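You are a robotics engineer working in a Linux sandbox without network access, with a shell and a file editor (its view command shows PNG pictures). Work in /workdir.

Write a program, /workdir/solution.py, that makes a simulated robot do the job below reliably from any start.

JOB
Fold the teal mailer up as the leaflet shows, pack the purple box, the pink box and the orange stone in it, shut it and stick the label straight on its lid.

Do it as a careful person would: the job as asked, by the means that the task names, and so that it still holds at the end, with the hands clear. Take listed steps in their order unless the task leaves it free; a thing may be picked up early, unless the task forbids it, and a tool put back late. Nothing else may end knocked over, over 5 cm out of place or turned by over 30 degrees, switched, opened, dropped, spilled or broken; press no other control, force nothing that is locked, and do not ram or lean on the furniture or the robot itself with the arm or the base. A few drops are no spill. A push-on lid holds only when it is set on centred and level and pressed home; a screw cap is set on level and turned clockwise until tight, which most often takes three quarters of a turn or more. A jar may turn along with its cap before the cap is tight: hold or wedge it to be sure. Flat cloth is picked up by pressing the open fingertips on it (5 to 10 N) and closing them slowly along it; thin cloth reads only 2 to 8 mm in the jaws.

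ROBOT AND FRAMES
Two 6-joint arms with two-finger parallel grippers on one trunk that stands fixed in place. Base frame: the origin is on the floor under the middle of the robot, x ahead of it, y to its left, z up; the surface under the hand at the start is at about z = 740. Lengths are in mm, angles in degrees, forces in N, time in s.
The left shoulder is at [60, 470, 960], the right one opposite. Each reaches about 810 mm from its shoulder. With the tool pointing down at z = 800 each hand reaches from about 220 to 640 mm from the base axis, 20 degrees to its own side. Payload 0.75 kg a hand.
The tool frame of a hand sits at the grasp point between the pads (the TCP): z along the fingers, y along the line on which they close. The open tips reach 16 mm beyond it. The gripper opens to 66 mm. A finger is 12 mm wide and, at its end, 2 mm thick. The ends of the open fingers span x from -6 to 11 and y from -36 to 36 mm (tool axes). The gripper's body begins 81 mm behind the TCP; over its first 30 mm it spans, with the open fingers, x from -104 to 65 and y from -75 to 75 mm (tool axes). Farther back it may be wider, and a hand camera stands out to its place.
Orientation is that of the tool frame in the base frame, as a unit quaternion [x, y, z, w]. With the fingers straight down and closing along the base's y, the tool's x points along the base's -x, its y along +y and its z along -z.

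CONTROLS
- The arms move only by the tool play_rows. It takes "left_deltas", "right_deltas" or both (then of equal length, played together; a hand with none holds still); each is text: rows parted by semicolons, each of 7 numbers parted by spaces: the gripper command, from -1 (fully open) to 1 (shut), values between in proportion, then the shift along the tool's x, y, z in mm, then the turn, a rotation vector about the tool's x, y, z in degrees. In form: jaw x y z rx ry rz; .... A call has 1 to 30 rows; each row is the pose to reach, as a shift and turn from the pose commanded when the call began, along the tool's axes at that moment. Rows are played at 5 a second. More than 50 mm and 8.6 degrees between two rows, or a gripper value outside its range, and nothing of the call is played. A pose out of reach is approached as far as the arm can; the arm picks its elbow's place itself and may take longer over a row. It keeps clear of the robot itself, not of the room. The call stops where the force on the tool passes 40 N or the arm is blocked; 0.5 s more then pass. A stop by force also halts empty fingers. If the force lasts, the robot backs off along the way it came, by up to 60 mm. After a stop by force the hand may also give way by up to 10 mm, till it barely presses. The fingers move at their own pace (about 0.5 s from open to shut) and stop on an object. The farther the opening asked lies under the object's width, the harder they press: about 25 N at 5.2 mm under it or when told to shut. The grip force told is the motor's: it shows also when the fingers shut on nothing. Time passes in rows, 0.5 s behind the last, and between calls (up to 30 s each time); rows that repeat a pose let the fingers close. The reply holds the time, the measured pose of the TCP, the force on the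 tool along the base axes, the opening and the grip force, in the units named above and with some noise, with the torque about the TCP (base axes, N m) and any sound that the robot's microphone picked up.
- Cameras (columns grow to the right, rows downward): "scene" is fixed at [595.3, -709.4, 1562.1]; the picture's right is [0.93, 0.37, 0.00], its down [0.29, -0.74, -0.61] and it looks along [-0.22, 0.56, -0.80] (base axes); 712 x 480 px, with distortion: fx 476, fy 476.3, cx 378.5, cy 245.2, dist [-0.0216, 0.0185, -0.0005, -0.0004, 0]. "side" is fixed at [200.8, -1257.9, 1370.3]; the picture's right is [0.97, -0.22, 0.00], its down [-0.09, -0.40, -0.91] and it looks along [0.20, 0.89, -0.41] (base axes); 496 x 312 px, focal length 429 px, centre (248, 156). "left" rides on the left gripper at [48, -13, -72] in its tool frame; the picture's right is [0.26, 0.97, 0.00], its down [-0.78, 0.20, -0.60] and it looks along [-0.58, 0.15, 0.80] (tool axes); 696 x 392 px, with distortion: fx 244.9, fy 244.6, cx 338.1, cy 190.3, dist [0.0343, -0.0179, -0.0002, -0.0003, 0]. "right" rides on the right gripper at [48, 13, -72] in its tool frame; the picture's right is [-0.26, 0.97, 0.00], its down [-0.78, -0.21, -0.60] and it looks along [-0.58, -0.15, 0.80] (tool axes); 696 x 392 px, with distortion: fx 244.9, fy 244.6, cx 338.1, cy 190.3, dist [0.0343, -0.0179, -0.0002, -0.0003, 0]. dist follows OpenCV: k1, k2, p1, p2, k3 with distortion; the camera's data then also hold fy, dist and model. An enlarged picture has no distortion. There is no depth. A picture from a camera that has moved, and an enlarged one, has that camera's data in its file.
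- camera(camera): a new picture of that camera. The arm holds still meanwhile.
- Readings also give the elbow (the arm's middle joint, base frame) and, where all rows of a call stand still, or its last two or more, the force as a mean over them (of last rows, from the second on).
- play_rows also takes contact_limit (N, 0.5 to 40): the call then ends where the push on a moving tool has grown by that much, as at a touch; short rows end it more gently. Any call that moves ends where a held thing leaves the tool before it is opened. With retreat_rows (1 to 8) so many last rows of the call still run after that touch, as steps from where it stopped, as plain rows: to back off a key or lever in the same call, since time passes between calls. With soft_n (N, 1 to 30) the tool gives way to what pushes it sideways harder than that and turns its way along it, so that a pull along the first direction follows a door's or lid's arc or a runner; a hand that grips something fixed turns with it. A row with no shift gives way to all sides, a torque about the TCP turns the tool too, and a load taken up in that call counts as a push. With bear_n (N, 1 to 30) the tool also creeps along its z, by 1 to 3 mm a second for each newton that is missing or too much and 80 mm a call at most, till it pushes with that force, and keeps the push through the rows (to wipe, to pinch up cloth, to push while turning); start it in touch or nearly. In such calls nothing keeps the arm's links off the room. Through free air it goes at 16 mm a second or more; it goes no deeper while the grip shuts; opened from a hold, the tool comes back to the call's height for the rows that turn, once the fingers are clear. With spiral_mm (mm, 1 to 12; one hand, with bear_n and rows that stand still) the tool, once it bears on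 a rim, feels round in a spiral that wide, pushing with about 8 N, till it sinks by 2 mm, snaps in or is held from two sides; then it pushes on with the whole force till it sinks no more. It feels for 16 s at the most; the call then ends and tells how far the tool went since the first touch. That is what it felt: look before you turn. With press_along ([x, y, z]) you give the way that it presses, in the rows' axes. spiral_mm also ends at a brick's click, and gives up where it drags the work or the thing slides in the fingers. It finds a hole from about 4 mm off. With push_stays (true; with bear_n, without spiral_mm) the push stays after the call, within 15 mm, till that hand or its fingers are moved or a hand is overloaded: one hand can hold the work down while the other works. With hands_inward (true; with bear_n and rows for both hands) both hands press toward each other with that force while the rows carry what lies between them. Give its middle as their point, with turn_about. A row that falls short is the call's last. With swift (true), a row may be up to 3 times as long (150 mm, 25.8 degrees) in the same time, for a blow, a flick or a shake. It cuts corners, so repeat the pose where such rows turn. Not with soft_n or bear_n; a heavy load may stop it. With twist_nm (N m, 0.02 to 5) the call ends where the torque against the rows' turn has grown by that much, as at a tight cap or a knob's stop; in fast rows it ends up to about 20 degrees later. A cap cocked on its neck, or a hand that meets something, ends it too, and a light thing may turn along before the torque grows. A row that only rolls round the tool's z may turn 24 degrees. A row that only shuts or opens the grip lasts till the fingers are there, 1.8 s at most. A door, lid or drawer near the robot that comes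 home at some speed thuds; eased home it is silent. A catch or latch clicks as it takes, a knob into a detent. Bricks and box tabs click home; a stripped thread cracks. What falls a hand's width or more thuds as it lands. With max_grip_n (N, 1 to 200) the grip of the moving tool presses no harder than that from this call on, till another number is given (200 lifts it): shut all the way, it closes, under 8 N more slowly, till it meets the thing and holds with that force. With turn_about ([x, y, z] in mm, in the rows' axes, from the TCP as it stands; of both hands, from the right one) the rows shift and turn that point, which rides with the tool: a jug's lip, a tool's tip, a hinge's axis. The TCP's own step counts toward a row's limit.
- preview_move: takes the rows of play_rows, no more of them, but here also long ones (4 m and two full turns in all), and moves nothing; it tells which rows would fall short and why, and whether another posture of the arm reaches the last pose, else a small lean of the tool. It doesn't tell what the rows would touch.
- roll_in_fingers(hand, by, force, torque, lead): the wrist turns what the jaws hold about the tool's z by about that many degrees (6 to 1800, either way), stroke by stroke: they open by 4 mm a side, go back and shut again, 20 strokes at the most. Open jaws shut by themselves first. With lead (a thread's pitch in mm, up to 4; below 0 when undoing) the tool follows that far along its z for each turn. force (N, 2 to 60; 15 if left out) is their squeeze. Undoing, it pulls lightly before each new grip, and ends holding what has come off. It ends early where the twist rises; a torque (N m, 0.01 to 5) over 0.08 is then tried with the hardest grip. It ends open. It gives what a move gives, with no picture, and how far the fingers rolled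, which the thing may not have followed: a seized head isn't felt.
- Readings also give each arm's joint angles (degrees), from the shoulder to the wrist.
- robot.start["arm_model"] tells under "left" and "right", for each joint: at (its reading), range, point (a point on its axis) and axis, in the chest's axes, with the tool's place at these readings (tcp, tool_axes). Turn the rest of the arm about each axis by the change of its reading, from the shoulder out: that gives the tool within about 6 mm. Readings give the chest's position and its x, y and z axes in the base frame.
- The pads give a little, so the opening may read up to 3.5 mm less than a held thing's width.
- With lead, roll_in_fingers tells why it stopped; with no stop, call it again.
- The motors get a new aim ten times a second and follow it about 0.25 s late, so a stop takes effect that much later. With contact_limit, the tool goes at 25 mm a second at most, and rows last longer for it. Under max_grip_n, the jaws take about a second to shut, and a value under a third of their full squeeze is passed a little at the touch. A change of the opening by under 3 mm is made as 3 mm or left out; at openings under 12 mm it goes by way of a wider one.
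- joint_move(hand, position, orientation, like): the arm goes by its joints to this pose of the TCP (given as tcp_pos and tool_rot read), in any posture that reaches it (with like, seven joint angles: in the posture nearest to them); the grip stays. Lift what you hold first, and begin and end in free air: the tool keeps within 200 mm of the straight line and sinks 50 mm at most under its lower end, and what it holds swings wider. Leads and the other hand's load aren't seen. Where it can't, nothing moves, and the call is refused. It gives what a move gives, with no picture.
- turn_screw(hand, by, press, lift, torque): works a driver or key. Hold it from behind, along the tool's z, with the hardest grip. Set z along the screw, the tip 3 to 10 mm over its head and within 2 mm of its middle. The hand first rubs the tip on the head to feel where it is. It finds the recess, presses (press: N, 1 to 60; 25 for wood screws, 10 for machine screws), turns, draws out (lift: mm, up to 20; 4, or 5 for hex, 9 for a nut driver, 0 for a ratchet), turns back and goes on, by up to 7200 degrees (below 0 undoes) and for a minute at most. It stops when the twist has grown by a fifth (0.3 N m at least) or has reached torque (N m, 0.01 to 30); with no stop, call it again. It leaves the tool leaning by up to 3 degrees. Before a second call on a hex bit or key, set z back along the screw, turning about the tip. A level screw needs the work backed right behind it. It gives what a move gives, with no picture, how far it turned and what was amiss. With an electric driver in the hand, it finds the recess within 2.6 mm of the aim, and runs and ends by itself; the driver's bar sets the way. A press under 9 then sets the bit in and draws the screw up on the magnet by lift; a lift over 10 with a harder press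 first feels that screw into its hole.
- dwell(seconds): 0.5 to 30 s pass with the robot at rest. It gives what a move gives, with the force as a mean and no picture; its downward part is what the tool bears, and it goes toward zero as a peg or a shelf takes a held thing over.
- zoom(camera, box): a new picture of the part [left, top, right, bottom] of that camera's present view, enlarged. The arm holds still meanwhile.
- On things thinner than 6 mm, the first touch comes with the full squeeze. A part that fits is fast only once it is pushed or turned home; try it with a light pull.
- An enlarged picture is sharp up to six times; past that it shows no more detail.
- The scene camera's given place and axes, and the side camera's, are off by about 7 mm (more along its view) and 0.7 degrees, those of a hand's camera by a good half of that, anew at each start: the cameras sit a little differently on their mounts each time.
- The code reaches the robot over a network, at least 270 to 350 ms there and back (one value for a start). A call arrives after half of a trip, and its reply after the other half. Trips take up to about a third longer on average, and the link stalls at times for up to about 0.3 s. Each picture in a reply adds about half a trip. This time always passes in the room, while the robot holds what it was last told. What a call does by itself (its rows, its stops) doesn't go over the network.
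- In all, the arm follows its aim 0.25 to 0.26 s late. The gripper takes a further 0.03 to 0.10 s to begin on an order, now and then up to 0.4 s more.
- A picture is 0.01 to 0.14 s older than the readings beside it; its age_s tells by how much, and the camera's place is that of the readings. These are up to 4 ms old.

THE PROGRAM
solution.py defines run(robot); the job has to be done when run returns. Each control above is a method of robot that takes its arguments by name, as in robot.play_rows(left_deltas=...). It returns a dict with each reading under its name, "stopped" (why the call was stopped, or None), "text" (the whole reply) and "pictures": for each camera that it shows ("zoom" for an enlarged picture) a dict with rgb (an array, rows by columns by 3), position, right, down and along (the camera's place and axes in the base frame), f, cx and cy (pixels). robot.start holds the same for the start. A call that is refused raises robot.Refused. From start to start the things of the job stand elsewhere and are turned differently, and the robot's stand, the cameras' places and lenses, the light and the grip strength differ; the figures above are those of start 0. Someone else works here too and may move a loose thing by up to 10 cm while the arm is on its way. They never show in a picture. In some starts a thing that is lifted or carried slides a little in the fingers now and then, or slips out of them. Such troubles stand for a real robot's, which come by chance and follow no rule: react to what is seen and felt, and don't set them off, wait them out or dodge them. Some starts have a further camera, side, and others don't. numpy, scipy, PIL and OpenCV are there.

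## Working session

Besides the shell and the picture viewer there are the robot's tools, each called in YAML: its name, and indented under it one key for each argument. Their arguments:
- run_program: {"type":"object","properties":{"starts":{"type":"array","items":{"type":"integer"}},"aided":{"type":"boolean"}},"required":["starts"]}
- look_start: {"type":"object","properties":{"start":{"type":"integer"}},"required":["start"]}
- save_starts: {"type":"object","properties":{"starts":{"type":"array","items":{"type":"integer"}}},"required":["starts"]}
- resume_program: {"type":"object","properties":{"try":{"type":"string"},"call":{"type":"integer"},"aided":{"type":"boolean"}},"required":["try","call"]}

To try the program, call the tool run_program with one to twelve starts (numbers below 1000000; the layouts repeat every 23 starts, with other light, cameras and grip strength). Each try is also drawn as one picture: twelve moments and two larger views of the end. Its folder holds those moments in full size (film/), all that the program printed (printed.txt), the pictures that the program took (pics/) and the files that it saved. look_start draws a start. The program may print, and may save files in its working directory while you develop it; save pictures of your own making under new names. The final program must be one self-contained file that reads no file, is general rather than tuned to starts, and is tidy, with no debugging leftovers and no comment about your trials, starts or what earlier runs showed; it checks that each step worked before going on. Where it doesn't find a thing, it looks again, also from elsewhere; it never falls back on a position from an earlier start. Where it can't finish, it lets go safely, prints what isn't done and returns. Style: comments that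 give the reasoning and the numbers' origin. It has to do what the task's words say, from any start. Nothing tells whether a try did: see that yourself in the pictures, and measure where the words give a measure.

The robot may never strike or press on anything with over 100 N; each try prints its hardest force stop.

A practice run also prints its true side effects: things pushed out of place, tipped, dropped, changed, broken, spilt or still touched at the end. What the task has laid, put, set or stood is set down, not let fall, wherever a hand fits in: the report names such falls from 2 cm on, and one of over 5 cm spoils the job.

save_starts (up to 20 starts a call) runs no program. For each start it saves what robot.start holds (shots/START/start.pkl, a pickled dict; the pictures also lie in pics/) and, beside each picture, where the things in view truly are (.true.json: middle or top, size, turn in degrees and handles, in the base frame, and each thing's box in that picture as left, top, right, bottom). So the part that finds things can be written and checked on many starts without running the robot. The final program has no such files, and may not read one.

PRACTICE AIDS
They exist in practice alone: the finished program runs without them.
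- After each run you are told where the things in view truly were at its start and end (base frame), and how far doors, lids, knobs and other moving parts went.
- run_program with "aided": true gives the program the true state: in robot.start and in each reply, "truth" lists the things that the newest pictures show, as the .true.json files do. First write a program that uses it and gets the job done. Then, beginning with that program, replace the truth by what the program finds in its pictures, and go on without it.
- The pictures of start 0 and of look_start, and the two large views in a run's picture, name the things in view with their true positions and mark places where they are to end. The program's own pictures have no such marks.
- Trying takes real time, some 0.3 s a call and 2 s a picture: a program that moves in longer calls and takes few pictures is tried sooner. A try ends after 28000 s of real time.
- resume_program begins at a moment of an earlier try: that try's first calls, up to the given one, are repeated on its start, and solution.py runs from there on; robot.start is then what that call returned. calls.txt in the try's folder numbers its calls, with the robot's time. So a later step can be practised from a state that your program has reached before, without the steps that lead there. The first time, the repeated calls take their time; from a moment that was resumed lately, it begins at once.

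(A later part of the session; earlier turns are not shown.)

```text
truly, parts that move: teal mailer left outer wall turns from 90 (shut) to 0 (open) degrees: -0 at the start, -0.1 to 90.4 on the way, 89.5 at the end; teal mailer left back ear turns from 90 (shut) to 0 (open) degrees: 0 at the start, 0 to 171.1 on the way, 89.5 at the end; teal mailer left wall top turns from 90 (shut) to 0 (open) degrees: 0 at the start, -0.6 to 98.9 on the way, 94 at the end; teal mailer back wall turns from 90 (shut) to 0 (open) degrees: -0 at the start, -0.1 to 92.6 on the way, 91.1 at the end; teal mailer left front ear turns from 90 (shut) to 0 (open) degrees: -0 at the start, -0 to 172 on the way, 89.5 at the end; teal mailer left inner wall turns from 90 (shut) to 0 (open) degrees: 0 at the start, -0.4 to 102.5 on the way, 85.2 at the end; teal mailer front wall turns from 90 (shut) to 0 (open) degrees: -0 at the start, -0 to 130.5 on the way, 89.3 at the end; teal mailer right inner wall turns from 90 (shut) to 0 (open) degrees: 0 at the start, 0 to 110.8 on the way, 90.9 at the end
The mailer is folded, packed, shut and labelled.

start 158: the program ran to its end; ended at 1825 s after 645 calls; force stops 1, the hardest at 40 N; side effects: none; picture: runs/176_start158/film.png
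truly, at the start (base frame, mm): teal mailer middle [345.0, 138.0, 741.0], turned 52.0 degrees; purple box middle [348.0, 383.0, 748.0], turned 129.0 degrees; teal mailer inside top [342.0, 141.0, 743.0], turned 52.0 degrees; pink box middle [371.0, -79.0, 748.0], turned -77.0 degrees; orange stone middle [351.0, -309.0, 749.0], turned -117.0 degrees; label middle [443.0, -279.0, 815.0], turned -85.0 degrees; teal mailer back wall middle [281.0, 188.0, 741.0], turned to -0.0 degrees (shut 90.0, open 0.0); teal mailer left inner wall middle [230.0, -9.0, 741.0], turned to 0.0 degrees (shut 90.0, open 0.0); teal mailer lid middle [218.0, 237.0, 741.0], turned to -0.0 degrees (shut 90.0, open 0.0); teal mailer left wall top middle [250.0, 16.0, 741.0], turned to 0.0 degrees (shut 90.0, open 0.0); teal mailer left front ear middle [339.0, 0.0, 741.0], turned to -0.0 degrees (shut 90.0, open 0.0); teal mailer right back ear middle [351.0, 276.0, 741.0], turned to 0.0 degrees (shut 90.0, open 0.0); teal mailer left back ear middle [212.0, 98.0, 741.0], turned to 0.0 degrees (shut 90.0, open 0.0); teal mailer right outer wall middle [420.0, 235.0, 741.0], turned to -0.0 degrees (shut 90.0, open 0.0); teal mailer front wall middle [409.0, 88.0, 741.0], turned to 0.0 degrees (shut 90.0, open 0.0); teal mailer left outer wall middle [270.0, 41.0, 741.0], turned to -0.0 degrees (shut 90.0, open 0.0)
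truly, at the end (base frame, mm): teal mailer middle [380.0, 2.0, 741.0], turned -91.0 degrees; purple box middle [388.0, 1.0, 751.0], turned 89.0 degrees; teal mailer inside top [384.0, 2.0, 743.0], turned -91.0 degrees; pink box middle [388.0, -34.0, 767.0], turned -1.0 degrees; orange stone middle [388.0, 29.0, 768.0], turned -91.0 degrees; label middle [377.0, -18.0, 799.0], turned -92.0 degrees; label feeder middle [480.0, -276.0, 777.0], turned -85.0 degrees; teal mailer left wall top middle [382.0, 92.0, 800.0], turned to 89.6 degrees (shut 90.0, open 0.0); teal mailer right wall top middle [378.0, -88.0, 799.0], turned to 93.9 degrees (shut 90.0, open 0.0); teal mailer left front ear middle [352.0, 93.0, 769.0], turned to 89.4 degrees (shut 90.0, open 0.0); teal mailer left outer wall middle [382.0, 96.0, 771.0], turned to 89.5 degrees (shut 90.0, open 0.0); teal mailer right front ear middle [348.0, -87.0, 769.0], turned to 89.5 degrees (shut 90.0, open 0.0); teal mailer right outer wall middle [378.0, -91.0, 771.0], turned to 89.5 degrees (shut 90.0, open 0.0); teal mailer left inner wall middle [382.0, 88.0, 771.0], turned to 89.7 degrees (shut 90.0, open 0.0); teal mailer left lid wing middle [383.0, 84.0, 776.0], turned to 89.7 degrees (shut 90.0, open 0.0); teal mailer right inner wall middle [378.0, -84.0, 771.0], turned to 85.3 degrees (shut 90.0, open 0.0)
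truly, parts that move: teal mailer back wall turns from 90 (shut) to 0 (open) degrees: -0 at the start, -0.1 to 92.6 on the way, 91.1 at the end; teal mailer left inner wall turns from 90 (shut) to 0 (open) degrees: 0 at the start, 0 to 108.6 on the way, 89.7 at the end; teal mailer lid turns from 90 (shut) to 0 (open) degrees: -0 at the start, -2.8 to 91.5 on the way, 91.5 at the end; teal mailer left wall top turns from 90 (shut) to 0 (open) degrees: 0 at the start, 0 to 98.8 on the way, 89.6 at the end; teal mailer left front ear turns from 90 (shut) to 0 (open) degrees: -0 at the start, -2.1 to 172 on the way, 89.4 at the end; teal mailer right back ear turns from 90 (shut) to 0 (open) degrees: 0 at the start, 0 to 171.2 on the way, 89.5 at the end; teal mailer left back ear turns from 90 (shut) to 0 (open) degrees: 0 at the start, 0 to 168.1 on the way, 89.5 at the end; teal mailer right outer wall turns from 90 (shut) to 0 (open) degrees: -0 at the start, -0 to 90.4 on the way, 89.5 at the end
While folding the flap: the left arm stopped short: stopped in row 9 (right hand): the force on the tool passed its limit at 40 N (the readings are from after the stop); the commanded pose is now the measured one.
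The mailer is folded, packed, shut and labelled.

start 159: the program ran to its end; ended at 1562 s after 559 calls; force stops 0; side effects: none; picture: runs/176_start159/film.png
truly, at the start (base frame, mm): teal mailer middle [319.0, -85.0, 741.0], turned -80.0 degrees; purple box middle [374.0, 215.0, 748.0], turned 131.0 degrees; teal mailer inside top [323.0, -84.0, 743.0], turned -80.0 degrees; pink box middle [237.0, -374.0, 748.0], turned 144.0 degrees; orange stone middle [352.0, -450.0, 749.0], turned -17.0 degrees; label middle [455.0, -327.0, 815.0], turned -90.0 degrees; teal mailer left outer wall middle [298.0, 35.0, 741.0], turned to -0.0 degrees (shut 90.0, open 0.0); teal mailer left front ear middle [220.0, 12.0, 741.0], turned to -0.0 degrees (shut 90.0, open 0.0); teal mailer left wall top middle [292.0, 67.0, 741.0], turned to 0.0 degrees (shut 90.0, open 0.0); teal mailer left inner wall middle [286.0, 99.0, 741.0], turned to 0.0 degrees (shut 90.0, open 0.0); teal mailer left back ear middle [378.0, 40.0, 741.0], turned to 0.0 degrees (shut 90.0, open 0.0); teal mailer front wall middle [239.0, -99.0, 741.0], turned to 0.0 degrees (shut 90.0, open 0.0); teal mailer back wall middle [400.0, -71.0, 741.0], turned to -0.0 degrees (shut 90.0, open 0.0); label feeder middle [492.0, -327.0, 777.0], turned -90.0 degrees; teal mailer left lid wing middle [460.0, 45.0, 741.0], turned to 0.0 degrees (shut 90.0, open 0.0); teal mailer lid middle [478.0, -57.0, 741.0], turned to -0.0 degrees (shut 90.0, open 0.0)
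truly, at the end (base frame, mm): teal mailer middle [385.0, -6.0, 741.0], turned -89.0 degrees; purple box middle [393.0, -9.0, 751.0], turned 92.0 degrees; teal mailer inside top [389.0, -6.0, 743.0], turned -89.0 degrees; orange stone middle [390.0, 23.0, 768.0], turned -86.0 degrees; label middle [384.0, -24.0, 799.0], turned -91.0 degrees; label feeder middle [488.0, -328.0, 777.0], turned -90.0 degrees; teal mailer right wall top middle [387.0, -96.0, 800.0], turned to 88.1 degrees (shut 90.0, open 0.0); teal mailer left wall top middle [383.0, 84.0, 799.0], turned to 92.9 degrees (shut 90.0, open 0.0); teal mailer right front ear middle [358.0, -97.0, 769.0], turned to 89.4 degrees (shut 90.0, open 0.0); teal mailer right outer wall middle [388.0, -100.0, 771.0], turned to 89.5 degrees (shut 90.0, open 0.0); teal mailer right inner wall middle [387.0, -92.0, 771.0], turned to 91.2 degrees (shut 90.0, open 0.0); teal mailer right lid wing middle [388.0, -88.0, 776.0], turned to 89.1 degrees (shut 90.0, open 0.0); teal mailer left front ear middle [353.0, 83.0, 769.0], turned to 89.4 degrees (shut 90.0, open 0.0); teal mailer left outer wall middle [383.0, 87.0, 771.0], turned to 89.5 degrees (shut 90.0, open 0.0); teal mailer right back ear middle [416.0, -96.0, 769.0], turned to 89.5 degrees (shut 90.0, open 0.0); mailer leaflet middle [667.0, -377.0, 873.0], turned -90.0 degrees
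truly, parts that move: teal mailer left outer wall turns from 90 (shut) to 0 (open) degrees: -0 at the start, -0 to 90.4 on the way, 89.5 at the end; teal mailer left front ear turns from 90 (shut) to 0 (open) degrees: -0 at the start, -1.2 to 172 on the way, 89.4 at the end; teal mailer left wall top turns from 90 (shut) to 0 (open) degrees: 0 at the start, -0.7 to 98.9 on the way, 92.9 at the end; teal mailer left inner wall turns from 90 (shut) to 0 (open) degrees: 0 at the start, -0.5 to 108.9 on the way, 86.4 at the end; teal mailer left back ear turns from 90 (shut) to 0 (open) degrees: 0 at the start, 0 to 170.5 on the way, 89.5 at the end; teal mailer front wall turns from 90 (shut) to 0 (open) degrees: 0 at the start, 0 to 134.5 on the way, 89.3 at the end; teal mailer back wall turns from 90 (shut) to 0 (open) degrees: -0 at the start, -0.2 to 92.6 on the way, 91.1 at the end; teal mailer left lid wing turns from 90 (shut) to 0 (open) degrees: 0 at the start, 0 to 170.7 on the way, 89.3 at the end
The mailer is folded, packed, shut and labelled.

start 160: the program ran to its end; ended at 1604 s after 559 calls; force stops 0; side effects: none; picture: runs/176_start160/film.png
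truly, at the start (base frame, mm): teal mailer middle [352.0, -22.0, 741.0], turned -92.0 degrees; purple box middle [481.0, 242.0, 748.0], turned -166.0 degrees; teal mailer inside top [356.0, -22.0, 743.0], turned -92.0 degrees; pink box middle [259.0, -388.0, 748.0], turned -93.0 degrees; orange stone middle [404.0, -512.0, 749.0], turned -100.0 degrees; label middle [342.0, -363.0, 815.0], turned -90.0 degrees; teal mailer front wall middle [271.0, -20.0, 741.0], turned to -0.0 degrees (shut 90.0, open 0.0); teal mailer left front ear middle [275.0, 93.0, 741.0], turned to -0.0 degrees (shut 90.0, open 0.0); teal mailer right front ear middle [269.0, -133.0, 741.0], turned to -0.0 degrees (shut 90.0, open 0.0); teal mailer left outer wall middle [355.0, 100.0, 741.0], turned to -0.0 degrees (shut 90.0, open 0.0); teal mailer right outer wall middle [349.0, -145.0, 741.0], turned to -0.0 degrees (shut 90.0, open 0.0); teal mailer back wall middle [434.0, -24.0, 741.0], turned to -0.0 degrees (shut 90.0, open 0.0); teal mailer left wall top middle [356.0, 133.0, 741.0], turned to 0.0 degrees (shut 90.0, open 0.0); teal mailer right wall top middle [348.0, -177.0, 741.0], turned to 0.0 degrees (shut 90.0, open 0.0); teal mailer left back ear middle [435.0, 89.0, 741.0], turned to 0.0 degrees (shut 90.0, open 0.0); label feeder middle [379.0, -364.0, 777.0], turned -90.0 degrees
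truly, at the end (base frame, mm): teal mailer middle [386.0, 3.0, 741.0], turned -90.0 degrees; purple box middle [393.0, -2.0, 751.0], turned 90.0 degrees; teal mailer inside top [390.0, 3.0, 743.0], turned -90.0 degrees; pink box middle [395.0, -32.0, 767.0], turned 0.0 degrees; orange stone middle [393.0, 34.0, 768.0], turned 91.0 degrees; label middle [384.0, -18.0, 799.0], turned -89.0 degrees; label feeder middle [380.0, -364.0, 777.0], turned -90.0 degrees; teal mailer left wall top middle [385.0, 93.0, 799.0], turned to 92.2 degrees (shut 90.0, open 0.0); teal mailer right wall top middle [386.0, -87.0, 799.0], turned to 90.5 degrees (shut 90.0, open 0.0); teal mailer left front ear middle [355.0, 93.0, 769.0], turned to 89.4 degrees (shut 90.0, open 0.0); teal mailer left outer wall middle [385.0, 97.0, 771.0], turned to 89.5 degrees (shut 90.0, open 0.0); teal mailer left inner wall middle [385.0, 89.0, 771.0], turned to 87.1 degrees (shut 90.0, open 0.0); teal mailer left lid wing middle [386.0, 85.0, 776.0], turned to 90.0 degrees (shut 90.0, open 0.0); mailer leaflet middle [655.0, -336.0, 873.0], turned -91.0 degrees; teal mailer right outer wall middle [386.0, -91.0, 771.0], turned to 89.5 degrees (shut 90.0, open 0.0); teal mailer left back ear middle [414.0, 93.0, 769.0], turned to 89.5 degrees (shut 90.0, open 0.0)
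truly, parts that move: teal mailer front wall turns from 90 (shut) to 0 (open) degrees: -0 at the start, -0 to 135.6 on the way, 89.3 at the end; teal mailer left front ear turns from 90 (shut) to 0 (open) degrees: -0 at the start, -1.5 to 171.3 on the way, 89.4 at the end; teal mailer right front ear turns from 90 (shut) to 0 (open) degrees: -0 at the start, -1.4 to 167.9 on the way, 89.4 at the end; teal mailer left outer wall turns from 90 (shut) to 0 (open) degrees: -0 at the start, -0.1 to 90.4 on the way, 89.5 at the end; teal mailer right outer wall turns from 90 (shut) to 0 (open) degrees: -0 at the start, -0 to 90.4 on the way, 89.5 at the end; teal mailer back wall turns from 90 (shut) to 0 (open) degrees: -0 at the start, -0.4 to 92.6 on the way, 91.1 at the end; teal mailer left wall top turns from 90 (shut) to 0 (open) degrees: 0 at the start, -0.7 to 99.1 on the way, 92.2 at the end; teal mailer right wall top turns from 90 (shut) to 0 (open) degrees: 0 at the start, 0 to 98.2 on the way, 90.5 at the end
The mailer is folded, packed, shut and labelled.

start 161: the program ran to its end; ended at 1516 s after 540 calls; force stops 0; side effects: none; picture: runs/176_start161/film.png
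truly, at the start (base frame, mm): teal mailer middle [381.0, 49.0, 741.0], turned -98.0 degrees; purple box middle [580.0, 199.0, 748.0], turned 20.0 degrees; teal mailer inside top [385.0, 48.0, 743.0], turned -98.0 degrees; pink box middle [355.0, -234.0, 748.0], turned 34.0 degrees; orange stone middle [581.0, -182.0, 749.0], turned 150.0 degrees; label middle [453.0, -355.0, 815.0], turned -90.0 degrees; label feeder middle [490.0, -355.0, 777.0], turned -90.0 degrees; teal mailer right inner wall middle [357.0, -136.0, 741.0], turned to 0.0 degrees (shut 90.0, open 0.0); teal mailer front wall middle [301.0, 59.0, 741.0], turned to -0.0 degrees (shut 90.0, open 0.0); teal mailer right wall top middle [361.0, -105.0, 741.0], turned to 0.0 degrees (shut 90.0, open 0.0); teal mailer right front ear middle [287.0, -53.0, 741.0], turned to -0.0 degrees (shut 90.0, open 0.0); teal mailer right outer wall middle [365.0, -73.0, 741.0], turned to -0.0 degrees (shut 90.0, open 0.0); teal mailer left front ear middle [316.0, 171.0, 741.0], turned to -0.0 degrees (shut 90.0, open 0.0); teal mailer right back ear middle [446.0, -74.0, 741.0], turned to 0.0 degrees (shut 90.0, open 0.0); teal mailer left outer wall middle [397.0, 170.0, 741.0], turned to -0.0 degrees (shut 90.0, open 0.0); teal mailer right lid wing middle [528.0, -75.0, 741.0], turned to 0.0 degrees (shut 90.0, open 0.0)
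truly, at the end (base frame, mm): teal mailer middle [384.0, 11.0, 741.0], turned -90.0 degrees; purple box middle [392.0, 5.0, 751.0], turned -91.0 degrees; teal mailer inside top [388.0, 11.0, 743.0], turned -90.0 degrees; pink box middle [390.0, -27.0, 767.0], turned 180.0 degrees; orange stone middle [393.0, 39.0, 768.0], turned 89.0 degrees; label middle [381.0, -9.0, 799.0], turned -91.0 degrees; label feeder middle [490.0, -355.0, 777.0], turned -90.0 degrees; teal mailer left wall top middle [384.0, 101.0, 799.0], turned to 94.2 degrees (shut 90.0, open 0.0); teal mailer right wall top middle [384.0, -79.0, 800.0], turned to 90.2 degrees (shut 90.0, open 0.0); teal mailer left front ear middle [354.0, 101.0, 769.0], turned to 89.5 degrees (shut 90.0, open 0.0); teal mailer left outer wall middle [384.0, 104.0, 771.0], turned to 89.5 degrees (shut 90.0, open 0.0); teal mailer right front ear middle [354.0, -79.0, 769.0], turned to 89.4 degrees (shut 90.0, open 0.0); teal mailer left inner wall middle [384.0, 97.0, 771.0], turned to 85.1 degrees (shut 90.0, open 0.0); teal mailer left lid wing middle [385.0, 93.0, 776.0], turned to 89.3 degrees (shut 90.0, open 0.0); teal mailer right outer wall middle [384.0, -83.0, 771.0], turned to 89.5 degrees (shut 90.0, open 0.0); teal mailer left back ear middle [413.0, 101.0, 769.0], turned to 89.5 degrees (shut 90.0, open 0.0)
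truly, parts that move: teal mailer right inner wall turns from 90 (shut) to 0 (open) degrees: 0 at the start, 0 to 110.3 on the way, 89.1 at the end; teal mailer front wall turns from 90 (shut) to 0 (open) degrees: -0 at the start, -0 to 130.8 on the way, 89.3 at the end; teal mailer right wall top turns from 90 (shut) to 0 (open) degrees: 0 at the start, 0 to 97.7 on the way, 90.2 at the end; teal mailer right front ear turns from 90 (shut) to 0 (open) degrees: -0 at the start, -0 to 170.4 on the way, 89.4 at the end; teal mailer right outer wall turns from 90 (shut) to 0 (open) degrees: -0 at the start, -0 to 90.4 on the way, 89.5 at the end; teal mailer left front ear turns from 90 (shut) to 0 (open) degrees: -0 at the start, -0 to 172 on the way, 89.5 at the end; teal mailer right back ear turns from 90 (shut) to 0 (open) degrees: 0 at the start, 0 to 170.3 on the way, 89.5 at the end; teal mailer left outer wall turns from 90 (shut) to 0 (open) degrees: -0 at the start, -0 to 90.4 on the way, 89.5 at the end
The mailer is folded, packed, shut and labelled.

start 162: the program ran to its end; ended at 1744 s after 578 calls; force stops 0; side effects: none; picture: runs/176_start162/film.png
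truly, at the start (base frame, mm): teal mailer middle [351.0, 30.0, 741.0], turned -58.0 degrees; purple box middle [395.0, 363.0, 748.0], turned -48.0 degrees; teal mailer inside top [354.0, 32.0, 743.0], turned -58.0 degrees; pink box middle [281.0, -380.0, 748.0], turned -35.0 degrees; orange stone middle [314.0, -218.0, 749.0], turned 92.0 degrees; label middle [472.0, -249.0, 815.0], turned -108.0 degrees; label feeder middle [507.0, -260.0, 777.0], turned -108.0 degrees; teal mailer back wall middle [421.0, 73.0, 741.0], turned to -0.0 degrees (shut 90.0, open 0.0); teal mailer left outer wall middle [287.0, 135.0, 741.0], turned to -0.0 degrees (shut 90.0, open 0.0); teal mailer left back ear middle [360.0, 168.0, 741.0], turned to 0.0 degrees (shut 90.0, open 0.0); teal mailer front wall middle [282.0, -12.0, 741.0], turned to -0.0 degrees (shut 90.0, open 0.0); teal mailer left wall top middle [270.0, 162.0, 741.0], turned to 0.0 degrees (shut 90.0, open 0.0); teal mailer left front ear middle [224.0, 84.0, 741.0], turned to -0.0 degrees (shut 90.0, open 0.0); teal mailer lid middle [488.0, 115.0, 741.0], turned to -0.0 degrees (shut 90.0, open 0.0); teal mailer left inner wall middle [253.0, 189.0, 741.0], turned to 0.0 degrees (shut 90.0, open 0.0); teal mailer right outer wall middle [415.0, -74.0, 741.0], turned to -0.0 degrees (shut 90.0, open 0.0)
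truly, at the end (base frame, mm): teal mailer middle [360.0, -218.0, 835.0], turned -96.0 degrees; purple box middle [404.0, -133.0, 772.0], turned 85.0 degrees; teal mailer inside top [364.0, -217.0, 835.0], turned -96.0 degrees; pink box middle [320.0, -111.0, 748.0], turned -92.0 degrees; orange stone middle [364.0, -177.0, 759.0], turned -64.0 degrees; label middle [472.0, -249.0, 815.0], turned -108.0 degrees; teal mailer right outer wall middle [362.0, -195.0, 944.0], turned to 57.8 degrees (shut 90.0, open 0.0); teal mailer right front ear middle [333.0, -189.0, 926.0], turned to 87.1 degrees (shut 90.0, open 0.0); teal mailer right back ear middle [392.0, -194.0, 925.0], turned to 90.0 degrees (shut 90.0, open 0.0); teal mailer right wall top middle [365.0, -167.0, 958.0], turned to 53.8 degrees (shut 90.0, open 0.0); teal mailer right inner wall middle [366.0, -160.0, 929.0], turned to 61.2 degrees (shut 90.0, open 0.0); teal mailer front wall middle [310.0, -184.0, 835.0], turned to 90.1 degrees (shut 90.0, open 0.0); teal mailer back wall middle [415.0, -195.0, 835.0], turned to 89.0 degrees (shut 90.0, open 0.0); teal mailer right lid wing middle [403.0, -114.0, 920.0], turned to 83.3 degrees (shut 90.0, open 0.0); teal mailer left front ear middle [333.0, -187.0, 745.0], turned to 89.5 degrees (shut 90.0, open 0.0); teal mailer left inner wall middle [363.0, -188.0, 748.0], turned to 90.8 degrees (shut 90.0, open 0.0)
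truly, parts that move: teal mailer back wall turns from 90 (shut) to 0 (open) degrees: -0 at the start, -0.1 to 92.6 on the way, 89 at the end; teal mailer left outer wall turns from 90 (shut) to 0 (open) degrees: -0 at the start, -0 to 90.4 on the way, 89.5 at the end; teal mailer left back ear turns from 90 (shut) to 0 (open) degrees: 0 at the start, 0 to 171.7 on the way, 89.4 at the end; teal mailer front wall turns from 90 (shut) to 0 (open) degrees: -0 at the start, -0 to 136.1 on the way, 90.1 at the end; teal mailer left wall top turns from 90 (shut) to 0 (open) degrees: 0 at the start, -0.1 to 99 on the way, 91 at the end; teal mailer left front ear turns from 90 (shut) to 0 (open) degrees: -0 at the start, -1.9 to 170.9 on the way, 89.5 at the end; teal mailer lid turns from 90 (shut) to 0 (open) degrees: -0 at the start, -2.4 to 1.5 on the way, 0.8 at the end; teal mailer left inner wall turns from 90 (shut) to 0 (open) degrees: 0 at the start, 0 to 102.3 on the way, 90.8 at the end
While folding the flap: the mailer is not to be seen in the shape that it should have.
While folding the flap: the mailer is not to be seen in the shape that it should have.
While folding the flap: the mailer is not to be seen in the shape that it should have.
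While folding the flap: the mailer is not to be seen in the shape that it should have.
While folding the flap: the mailer is not to be seen in the shape that it should have.
While folding the flap: the mailer is not to be seen in the shape that it should have.
While folding the flap: the mailer is not to be seen in the shape that it should have.
While folding the flap: the mailer is not to be seen in the shape that it should have.
Not done: folding the flap; shutting the lid; laying the label on the lid; pressing the label on.

start 163: the program ran to its end; ended at 1676 s after 591 calls; force stops 1, the hardest at 62 N; side effects: none; picture: runs/176_start163/film.png
truly, at the start (base frame, mm): teal mailer middle [399.0, 60.0, 741.0], turned -20.0 degrees; purple box middle [297.0, 378.0, 748.0], turned 162.0 degrees; teal mailer inside top [400.0, 63.0, 743.0], turned -20.0 degrees; pink box middle [260.0, -95.0, 748.0], turned 17.0 degrees; orange stone middle [294.0, -320.0, 749.0], turned 62.0 degrees; label middle [443.0, -296.0, 815.0], turned -88.0 degrees; teal mailer back wall middle [427.0, 136.0, 741.0], turned to -0.0 degrees (shut 90.0, open 0.0); teal mailer left back ear middle [320.0, 174.0, 741.0], turned to 0.0 degrees (shut 90.0, open 0.0); teal mailer lid middle [454.0, 211.0, 741.0], turned to -0.0 degrees (shut 90.0, open 0.0); teal mailer left lid wing middle [358.0, 247.0, 741.0], turned to 0.0 degrees (shut 90.0, open 0.0); label feeder middle [480.0, -294.0, 777.0], turned -88.0 degrees; teal mailer left outer wall middle [284.0, 102.0, 741.0], turned to -0.0 degrees (shut 90.0, open 0.0); teal mailer left wall top middle [253.0, 113.0, 741.0], turned to 0.0 degrees (shut 90.0, open 0.0); teal mailer right back ear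 middle [532.0, 96.0, 741.0], turned to 0.0 degrees (shut 90.0, open 0.0); teal mailer tuck flap middle [481.0, 283.0, 741.0], turned to -0.0 degrees (shut 90.0, open 0.0); teal mailer right lid wing middle [551.0, 176.0, 741.0], turned to 0.0 degrees (shut 90.0, open 0.0)
truly, at the end (base frame, mm): teal mailer middle [379.0, -7.0, 741.0], turned -92.0 degrees; purple box middle [386.0, -5.0, 751.0], turned -91.0 degrees; teal mailer inside top [383.0, -7.0, 743.0], turned -92.0 degrees; pink box middle [383.0, -43.0, 767.0], turned 177.0 degrees; orange stone middle [387.0, 22.0, 768.0], turned -91.0 degrees; label middle [378.0, -26.0, 799.0], turned -93.0 degrees; label feeder middle [476.0, -295.0, 777.0], turned -88.0 degrees; teal mailer right wall top middle [376.0, -97.0, 800.0], turned to 87.8 degrees (shut 90.0, open 0.0); teal mailer left wall top middle [382.0, 84.0, 800.0], turned to 89.0 degrees (shut 90.0, open 0.0); teal mailer right front ear middle [347.0, -96.0, 769.0], turned to 89.4 degrees (shut 90.0, open 0.0); teal mailer left front ear middle [353.0, 85.0, 769.0], turned to 89.4 degrees (shut 90.0, open 0.0); teal mailer right outer wall middle [376.0, -100.0, 771.0], turned to 89.5 degrees (shut 90.0, open 0.0); teal mailer left outer wall middle [383.0, 87.0, 771.0], turned to 89.5 degrees (shut 90.0, open 0.0); teal mailer right inner wall middle [376.0, -93.0, 771.0], turned to 91.5 degrees (shut 90.0, open 0.0); teal mailer right lid wing middle [378.0, -89.0, 776.0], turned to 88.9 degrees (shut 90.0, open 0.0); teal mailer left inner wall middle [382.0, 80.0, 771.0], turned to 90.3 degrees (shut 90.0, open 0.0)
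truly, parts that move: teal mailer back wall turns from 90 (shut) to 0 (open) degrees: -0 at the start, -0.4 to 92.6 on the way, 91.1 at the end; teal mailer left back ear turns from 90 (shut) to 0 (open) degrees: 0 at the start, 0 to 172 on the way, 89.5 at the end; teal mailer lid turns from 90 (shut) to 0 (open) degrees: -0 at the start, -1.8 to 91.5 on the way, 91.5 at the end; teal mailer left lid wing turns from 90 (shut) to 0 (open) degrees: 0 at the start, 0 to 166.4 on the way, 88.9 at the end; teal mailer left outer wall turns from 90 (shut) to 0 (open) degrees: -0 at the start, -0 to 90.4 on the way, 89.5 at the end; teal mailer left wall top turns from 90 (shut) to 0 (open) degrees: 0 at the start, -0.7 to 98.2 on the way, 89 at the end; teal mailer right back ear turns from 90 (shut) to 0 (open) degrees: 0 at the start, 0 to 168.9 on the way, 89.5 at the end; teal mailer tuck flap turns from 90 (shut) to 0 (open) degrees: -0 at the start, -0 to 116.7 on the way, 88 at the end
While packing the orange stone: the right arm stopped short: stopped in row 3 (right hand): the force on the tool passed its limit at 62 N (the readings are from after the stop); the commanded pose is now the measured one.
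The mailer is folded, packed, shut and labelled.

start 164: the program ran to its end; ended at 1617 s after 585 calls; force stops 0; side effects: none; picture: runs/176_start164/film.png
truly, at the start (base frame, mm): teal mailer middle [376.0, 25.0, 741.0], turned -98.0 degrees; purple box middle [508.0, 326.0, 748.0], turned 2.0 degrees; teal mailer inside top [380.0, 25.0, 743.0], turned -98.0 degrees; pink box middle [448.0, -295.0, 748.0], turned 95.0 degrees; orange stone middle [545.0, -173.0, 749.0], turned -21.0 degrees; label middle [529.0, -357.0, 815.0], turned -110.0 degrees; teal mailer right inner wall middle [351.0, -159.0, 741.0], turned to 0.0 degrees (shut 90.0, open 0.0); teal mailer right wall top middle [355.0, -128.0, 741.0], turned to 0.0 degrees (shut 90.0, open 0.0); teal mailer right outer wall middle [359.0, -96.0, 741.0], turned to -0.0 degrees (shut 90.0, open 0.0); teal mailer front wall middle [296.0, 37.0, 741.0], turned to -0.0 degrees (shut 90.0, open 0.0); teal mailer right back ear middle [440.0, -97.0, 741.0], turned to 0.0 degrees (shut 90.0, open 0.0); teal mailer left front ear middle [312.0, 148.0, 741.0], turned to -0.0 degrees (shut 90.0, open 0.0); teal mailer left outer wall middle [393.0, 147.0, 741.0], turned to -0.0 degrees (shut 90.0, open 0.0); teal mailer right front ear middle [281.0, -75.0, 741.0], turned to -0.0 degrees (shut 90.0, open 0.0); teal mailer left wall top middle [397.0, 179.0, 741.0], turned to 0.0 degrees (shut 90.0, open 0.0); teal mailer back wall middle [457.0, 14.0, 741.0], turned to -0.0 degrees (shut 90.0, open 0.0)
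truly, at the end (base frame, mm): teal mailer middle [384.0, 5.0, 741.0], turned -90.0 degrees; purple box middle [390.0, 1.0, 751.0], turned -91.0 degrees; teal mailer inside top [388.0, 5.0, 743.0], turned -90.0 degrees; pink box middle [393.0, -31.0, 767.0], turned 179.0 degrees; orange stone middle [392.0, 34.0, 768.0], turned 89.0 degrees; label middle [380.0, -15.0, 799.0], turned -92.0 degrees; label feeder middle [564.0, -370.0, 777.0], turned -110.0 degrees; teal mailer left wall top middle [384.0, 95.0, 800.0], turned to 88.2 degrees (shut 90.0, open 0.0); teal mailer right wall top middle [384.0, -85.0, 799.0], turned to 93.3 degrees (shut 90.0, open 0.0); teal mailer left front ear middle [354.0, 95.0, 769.0], turned to 89.4 degrees (shut 90.0, open 0.0); teal mailer left outer wall middle [384.0, 98.0, 771.0], turned to 89.5 degrees (shut 90.0, open 0.0); teal mailer right front ear middle [354.0, -85.0, 769.0], turned to 89.5 degrees (shut 90.0, open 0.0); teal mailer left inner wall middle [384.0, 91.0, 771.0], turned to 91.1 degrees (shut 90.0, open 0.0); teal mailer left lid wing middle [385.0, 87.0, 776.0], turned to 89.2 degrees (shut 90.0, open 0.0); teal mailer right outer wall middle [384.0, -89.0, 771.0], turned to 89.5 degrees (shut 90.0, open 0.0); teal mailer left back ear middle [413.0, 95.0, 769.0], turned to 89.5 degrees (shut 90.0, open 0.0)
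truly, parts that move: teal mailer right inner wall turns from 90 (shut) to 0 (open) degrees: 0 at the start, 0 to 109.3 on the way, 85.9 at the end; teal mailer right wall top turns from 90 (shut) to 0 (open) degrees: 0 at the start, 0 to 95.4 on the way, 93.3 at the end; teal mailer right outer wall turns from 90 (shut) to 0 (open) degrees: -0 at the start, -0 to 90.4 on the way, 89.5 at the end; teal mailer front wall turns from 90 (shut) to 0 (open) degrees: -0 at the start, -0 to 130.2 on the way, 89.3 at the end; teal mailer right back ear turns from 90 (shut) to 0 (open) degrees: 0 at the start, 0 to 168.9 on the way, 89.5 at the end; teal mailer left front ear turns from 90 (shut) to 0 (open) degrees: -0 at the start, -0 to 172 on the way, 89.4 at the end; teal mailer left outer wall turns from 90 (shut) to 0 (open) degrees: -0 at the start, -0 to 90.4 on the way, 89.5 at the end; teal mailer right front ear turns from 90 (shut) to 0 (open) degrees: -0 at the start, -0 to 172 on the way, 89.5 at the end
While packing the orange stone: the orange stone is not in the jaws.
The mailer is folded, packed, shut and labelled.

start 165: the program ran to its end; ended at 1560 s after 555 calls; force stops 0; side effects: none; picture: runs/176_start165/film.png
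truly, at the start (base frame, mm): teal mailer middle [301.0, -17.0, 741.0], turned -107.0 degrees; purple box middle [244.0, 231.0, 748.0], turned 1.0 degrees; teal mailer inside top [305.0, -19.0, 743.0], turned -107.0 degrees; pink box middle [230.0, -417.0, 748.0], turned 86.0 degrees; orange stone middle [429.0, -262.0, 749.0], turned 146.0 degrees; label middle [331.0, -420.0, 815.0], turned -68.0 degrees; label feeder middle [365.0, -407.0, 777.0], turned -68.0 degrees; mailer leaflet middle [601.0, -383.0, 873.0], turned -89.0 degrees; teal mailer front wall middle [224.0, 6.0, 741.0], turned to -0.0 degrees (shut 90.0, open 0.0); teal mailer left outer wall middle [337.0, 100.0, 741.0], turned to -0.0 degrees (shut 90.0, open 0.0); teal mailer left front ear middle [258.0, 114.0, 741.0], turned to -0.0 degrees (shut 90.0, open 0.0); teal mailer back wall middle [380.0, -41.0, 741.0], turned to -0.0 degrees (shut 90.0, open 0.0); teal mailer left wall top middle [347.0, 131.0, 741.0], turned to 0.0 degrees (shut 90.0, open 0.0); teal mailer left back ear middle [411.0, 67.0, 741.0], turned to 0.0 degrees (shut 90.0, open 0.0); teal mailer right outer wall middle [266.0, -135.0, 741.0], turned to -0.0 degrees (shut 90.0, open 0.0); teal mailer left inner wall middle [356.0, 161.0, 741.0], turned to 0.0 degrees (shut 90.0, open 0.0)
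truly, at the end (base frame, mm): teal mailer middle [383.0, 3.0, 741.0], turned -90.0 degrees; purple box middle [390.0, -3.0, 751.0], turned -89.0 degrees; teal mailer inside top [387.0, 3.0, 743.0], turned -90.0 degrees; pink box middle [390.0, -32.0, 767.0], turned 179.0 degrees; label middle [382.0, -15.0, 799.0], turned -90.0 degrees; label feeder middle [366.0, -407.0, 777.0], turned -67.0 degrees; mailer leaflet middle [601.0, -383.0, 873.0], turned -89.0 degrees; teal mailer left wall top middle [384.0, 93.0, 800.0], turned to 88.4 degrees (shut 90.0, open 0.0); teal mailer right wall top middle [383.0, -87.0, 800.0], turned to 87.7 degrees (shut 90.0, open 0.0); teal mailer left front ear middle [354.0, 93.0, 769.0], turned to 89.4 degrees (shut 90.0, open 0.0); teal mailer left outer wall middle [384.0, 97.0, 771.0], turned to 89.5 degrees (shut 90.0, open 0.0); teal mailer right outer wall middle [383.0, -91.0, 771.0], turned to 89.5 degrees (shut 90.0, open 0.0); teal mailer left inner wall middle [384.0, 89.0, 771.0], turned to 90.9 degrees (shut 90.0, open 0.0); teal mailer left lid wing middle [385.0, 85.0, 776.0], turned to 88.9 degrees (shut 90.0, open 0.0); teal mailer right inner wall middle [383.0, -83.0, 771.0], turned to 91.6 degrees (shut 90.0, open 0.0); teal mailer right lid wing middle [384.0, -79.0, 776.0], turned to 89.8 degrees (shut 90.0, open 0.0)
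truly, parts that move: teal mailer front wall turns from 90 (shut) to 0 (open) degrees: -0 at the start, -0.7 to 130.9 on the way, 89.3 at the end; teal mailer left outer wall turns from 90 (shut) to 0 (open) degrees: -0 at the start, -0.1 to 90.4 on the way, 89.5 at the end; teal mailer left front ear turns from 90 (shut) to 0 (open) degrees: -0 at the start, -0 to 172 on the way, 89.4 at the end; teal mailer back wall turns from 90 (shut) to 0 (open) degrees: -0 at the start, -9.9 to 92.6 on the way, 91.1 at the end; teal mailer left wall top turns from 90 (shut) to 0 (open) degrees: 0 at the start, -0.6 to 98.5 on the way, 88.4 at the end; teal mailer left back ear turns from 90 (shut) to 0 (open) degrees: 0 at the start, 0 to 169.2 on the way, 89.5 at the end; teal mailer right outer wall turns from 90 (shut) to 0 (open) degrees: -0 at the start, -0 to 90.4 on the way, 89.5 at the end; teal mailer left inner wall turns from 90 (shut) to 0 (open) degrees: 0 at the start, -0.5 to 110.3 on the way, 90.9 at the end
The mailer is folded, packed, shut and labelled.

start 166: the program ran to its end; ended at 1692 s after 579 calls; force stops 0; side effects: none; picture: runs/176_start166/film.png
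truly, at the start (base frame, mm): teal mailer middle [394.0, -1.0, 741.0], turned 12.0 degrees; purple box middle [337.0, 313.0, 748.0], turned 18.0 degrees; teal mailer inside top [393.0, 3.0, 743.0], turned 12.0 degrees; pink box middle [319.0, -443.0, 748.0], turned 2.0 degrees; orange stone middle [356.0, -308.0, 749.0], turned -178.0 degrees; label middle [438.0, -372.0, 815.0], turned -74.0 degrees; teal mailer back wall middle [376.0, 79.0, 741.0], turned to -0.0 degrees (shut 90.0, open 0.0); label feeder middle [473.0, -362.0, 777.0], turned -74.0 degrees; teal mailer left back ear middle [266.0, 53.0, 741.0], turned to 0.0 degrees (shut 90.0, open 0.0); teal mailer left outer wall middle [274.0, -27.0, 741.0], turned to -0.0 degrees (shut 90.0, open 0.0); teal mailer lid middle [359.0, 157.0, 741.0], turned to -0.0 degrees (shut 90.0, open 0.0); teal mailer left lid wing middle [258.0, 135.0, 741.0], turned to 0.0 degrees (shut 90.0, open 0.0); teal mailer left wall top middle [242.0, -34.0, 741.0], turned to -0.0 degrees (shut 90.0, open 0.0); teal mailer front wall middle [411.0, -80.0, 741.0], turned to -0.0 degrees (shut 90.0, open 0.0); teal mailer right back ear middle [486.0, 102.0, 741.0], turned to 0.0 degrees (shut 90.0, open 0.0); teal mailer left front ear middle [301.0, -103.0, 741.0], turned to -0.0 degrees (shut 90.0, open 0.0)
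truly, at the end (base frame, mm): teal mailer middle [385.0, 2.0, 741.0], turned -87.0 degrees; purple box middle [393.0, 1.0, 751.0], turned -88.0 degrees; teal mailer inside top [389.0, 3.0, 743.0], turned -87.0 degrees; pink box middle [394.0, -33.0, 767.0], turned -178.0 degrees; orange stone middle [387.0, 28.0, 768.0], turned -92.0 degrees; label middle [383.0, -20.0, 799.0], turned -88.0 degrees; label feeder middle [473.0, -362.0, 777.0], turned -73.0 degrees; teal mailer left wall top middle [381.0, 93.0, 799.0], turned to 91.4 degrees (shut 90.0, open 0.0); teal mailer right wall top middle [390.0, -88.0, 800.0], turned to 89.5 degrees (shut 90.0, open 0.0); teal mailer left front ear middle [352.0, 91.0, 769.0], turned to 89.4 degrees (shut 90.0, open 0.0); teal mailer left outer wall middle [381.0, 96.0, 771.0], turned to 89.5 degrees (shut 90.0, open 0.0); teal mailer right front ear middle [360.0, -89.0, 769.0], turned to 89.4 degrees (shut 90.0, open 0.0); teal mailer right outer wall middle [390.0, -91.0, 771.0], turned to 89.5 degrees (shut 90.0, open 0.0); teal mailer left inner wall middle [382.0, 89.0, 771.0], turned to 87.9 degrees (shut 90.0, open 0.0); teal mailer left lid wing middle [383.0, 85.0, 776.0], turned to 88.9 degrees (shut 90.0, open 0.0); teal mailer right inner wall middle [389.0, -84.0, 771.0], turned to 89.8 degrees (shut 90.0, open 0.0)
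truly, parts that move: teal mailer back wall turns from 90 (shut) to 0 (open) degrees: -0 at the start, -0.3 to 92.6 on the way, 91.1 at the end; teal mailer left back ear turns from 90 (shut) to 0 (open) degrees: 0 at the start, 0 to 171.9 on the way, 89.5 at the end; teal mailer left outer wall turns from 90 (shut) to 0 (open) degrees: -0 at the start, -0 to 90.4 on the way, 89.5 at the end; teal mailer lid turns from 90 (shut) to 0 (open) degrees: -0 at the start, -1.8 to 91.5 on the way, 91.5 at the end; teal mailer left lid wing turns from 90 (shut) to 0 (open) degrees: 0 at the start, 0 to 168.7 on the way, 88.9 at the end; teal mailer left wall top turns from 90 (shut) to 0 (open) degrees: -0 at the start, -2.3 to 93.9 on the way, 91.4 at the end; teal mailer front wall turns from 90 (shut) to 0 (open) degrees: -0 at the start, -0 to 136.7 on the way, 89.3 at the end; teal mailer right back ear turns from 90 (shut) to 0 (open) degrees: 0 at the start, 0 to 172 on the way, 89.5 at the end
The mailer is folded, packed, shut and labelled.
```

```bash
cd /workdir; ls runs/176_start162 runs/176_start162/film; ls runs/176_start162/pics | tail -50 | tr '\n' ' '; wc -l runs/176_start162/calls.txt; sed -n 430,520p runs/176_start162/calls.txt | cut -c1-170
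```

```text
runs/176_start162:
calls.txt
film
film.png
pics
printed.txt
solution.py

runs/176_start162/film:
00_0s.png
01_55s.png
02_98s.png
03_179s.png
04_256s.png
05_405s.png
06_567s.png
07_821s.png
08_978s.png
09_1208s.png
10_1412s.png
11_1744s.png
576_right.json 576_right.png 580_left.json 580_left.png 582_right.json 582_right.png 584_left.json 584_left.png 586_right.json 586_right.png 588_left.json 588_left.png 591_right.json 591_right.png 596_left.json 596_left.png 598_right.json 598_right.png 600_left.json 600_left.png 602_right.json 602_right.png 604_left.json 604_left.png 607_right.json 607_right.png 611_left.json 611_left.png 613_right.json 613_right.png 615_left.json 615_left.png 617_right.json 617_right.png 620_left.json 620_left.png 623_right.json 623_right.png 627_left.json 627_left.png 629_right.json 629_right.png 631_left.json 631_left.png 633_right.json 633_right.png 635_left.json 635_left.png 638_right.json 638_right.png 578 runs/176_start162/calls.txt
430 1208.3 s play_rows
431 1214.6 s play_rows
432 1219.3 s play_rows
433 1221.4 s play_rows
434 1222.4 s play_rows
435 1224.5 s play_rows
436 1225.8 s play_rows
437 1227.4 s play_rows
438 1231.9 s play_rows
439 1235.4 s play_rows
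440 1238.1 s play_rows
441 1245.0 s play_rows
442 1247.1 s play_rows
443 1247.5 s camera
444 1252.2 s play_rows
445 1252.6 s camera
446 1257.9 s play_rows
447 1264.0 s play_rows
448 1268.5 s play_rows
449 1269.8 s play_rows
450 1272.5 s play_rows
451 1273.9 s play_rows
452 1275.6 s play_rows
453 1276.7 s play_rows
454 1278.5 s play_rows
455 1284.2 s play_rows
456 1287.0 s play_rows
457 1289.3 s play_rows
458 1291.2 s play_rows
459 1294.9 s play_rows
460 1295.3 s camera
461 1298.6 s play_rows
462 1299.0 s camera
463 1306.0 s play_rows
464 1306.3 s camera
465 1313.0 s play_rows
466 1313.3 s camera
467 1321.5 s play_rows
468 1321.8 s camera
469 1329.0 s play_rows
470 1333.5 s play_rows
471 1333.8 s camera
472 1341.0 s play_rows
473 1346.5 s play_rows
474 1350.4 s play_rows
475 1350.8 s camera
476 1355.2 s play_rows
477 1355.5 s camera
478 1363.0 s play_rows
479 1363.3 s camera
480 1369.9 s play_rows
481 1370.3 s camera
482 1378.0 s play_rows
483 1378.3 s camera
484 1385.7 s play_rows
485 1390.2 s play_rows
486 1390.5 s camera
487 1398.2 s play_rows
488 1403.7 s play_rows
489 1407.7 s play_rows
490 1408.0 s camera
491 1412.4 s play_rows
492 1412.7 s camera
493 1419.9 s play_rows
494 1420.2 s camera
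495 1426.9 s play_rows
496 1427.2 s camera
497 1435.0 s play_rows
498 1435.3 s camera
499 1442.5 s play_rows
500 1447.0 s play_rows
501 1447.4 s camera
502 1454.9 s play_rows
503 1460.4 s play_rows
504 1464.4 s play_rows
505 1464.7 s camera
506 1469.1 s play_rows
507 1469.4 s camera
508 1476.7 s play_rows
509 1477.0 s camera
510 1483.6 s play_rows
511 1484.0 s camera
512 1491.6 s play_rows
513 1491.9 s camera
514 1499.2 s play_rows
515 1503.6 s play_rows
516 1504.0 s camera
517 1511.5 s play_rows
518 1517.0 s play_rows
519 1521.0 s play_rows
520 1521.3 s camera
```

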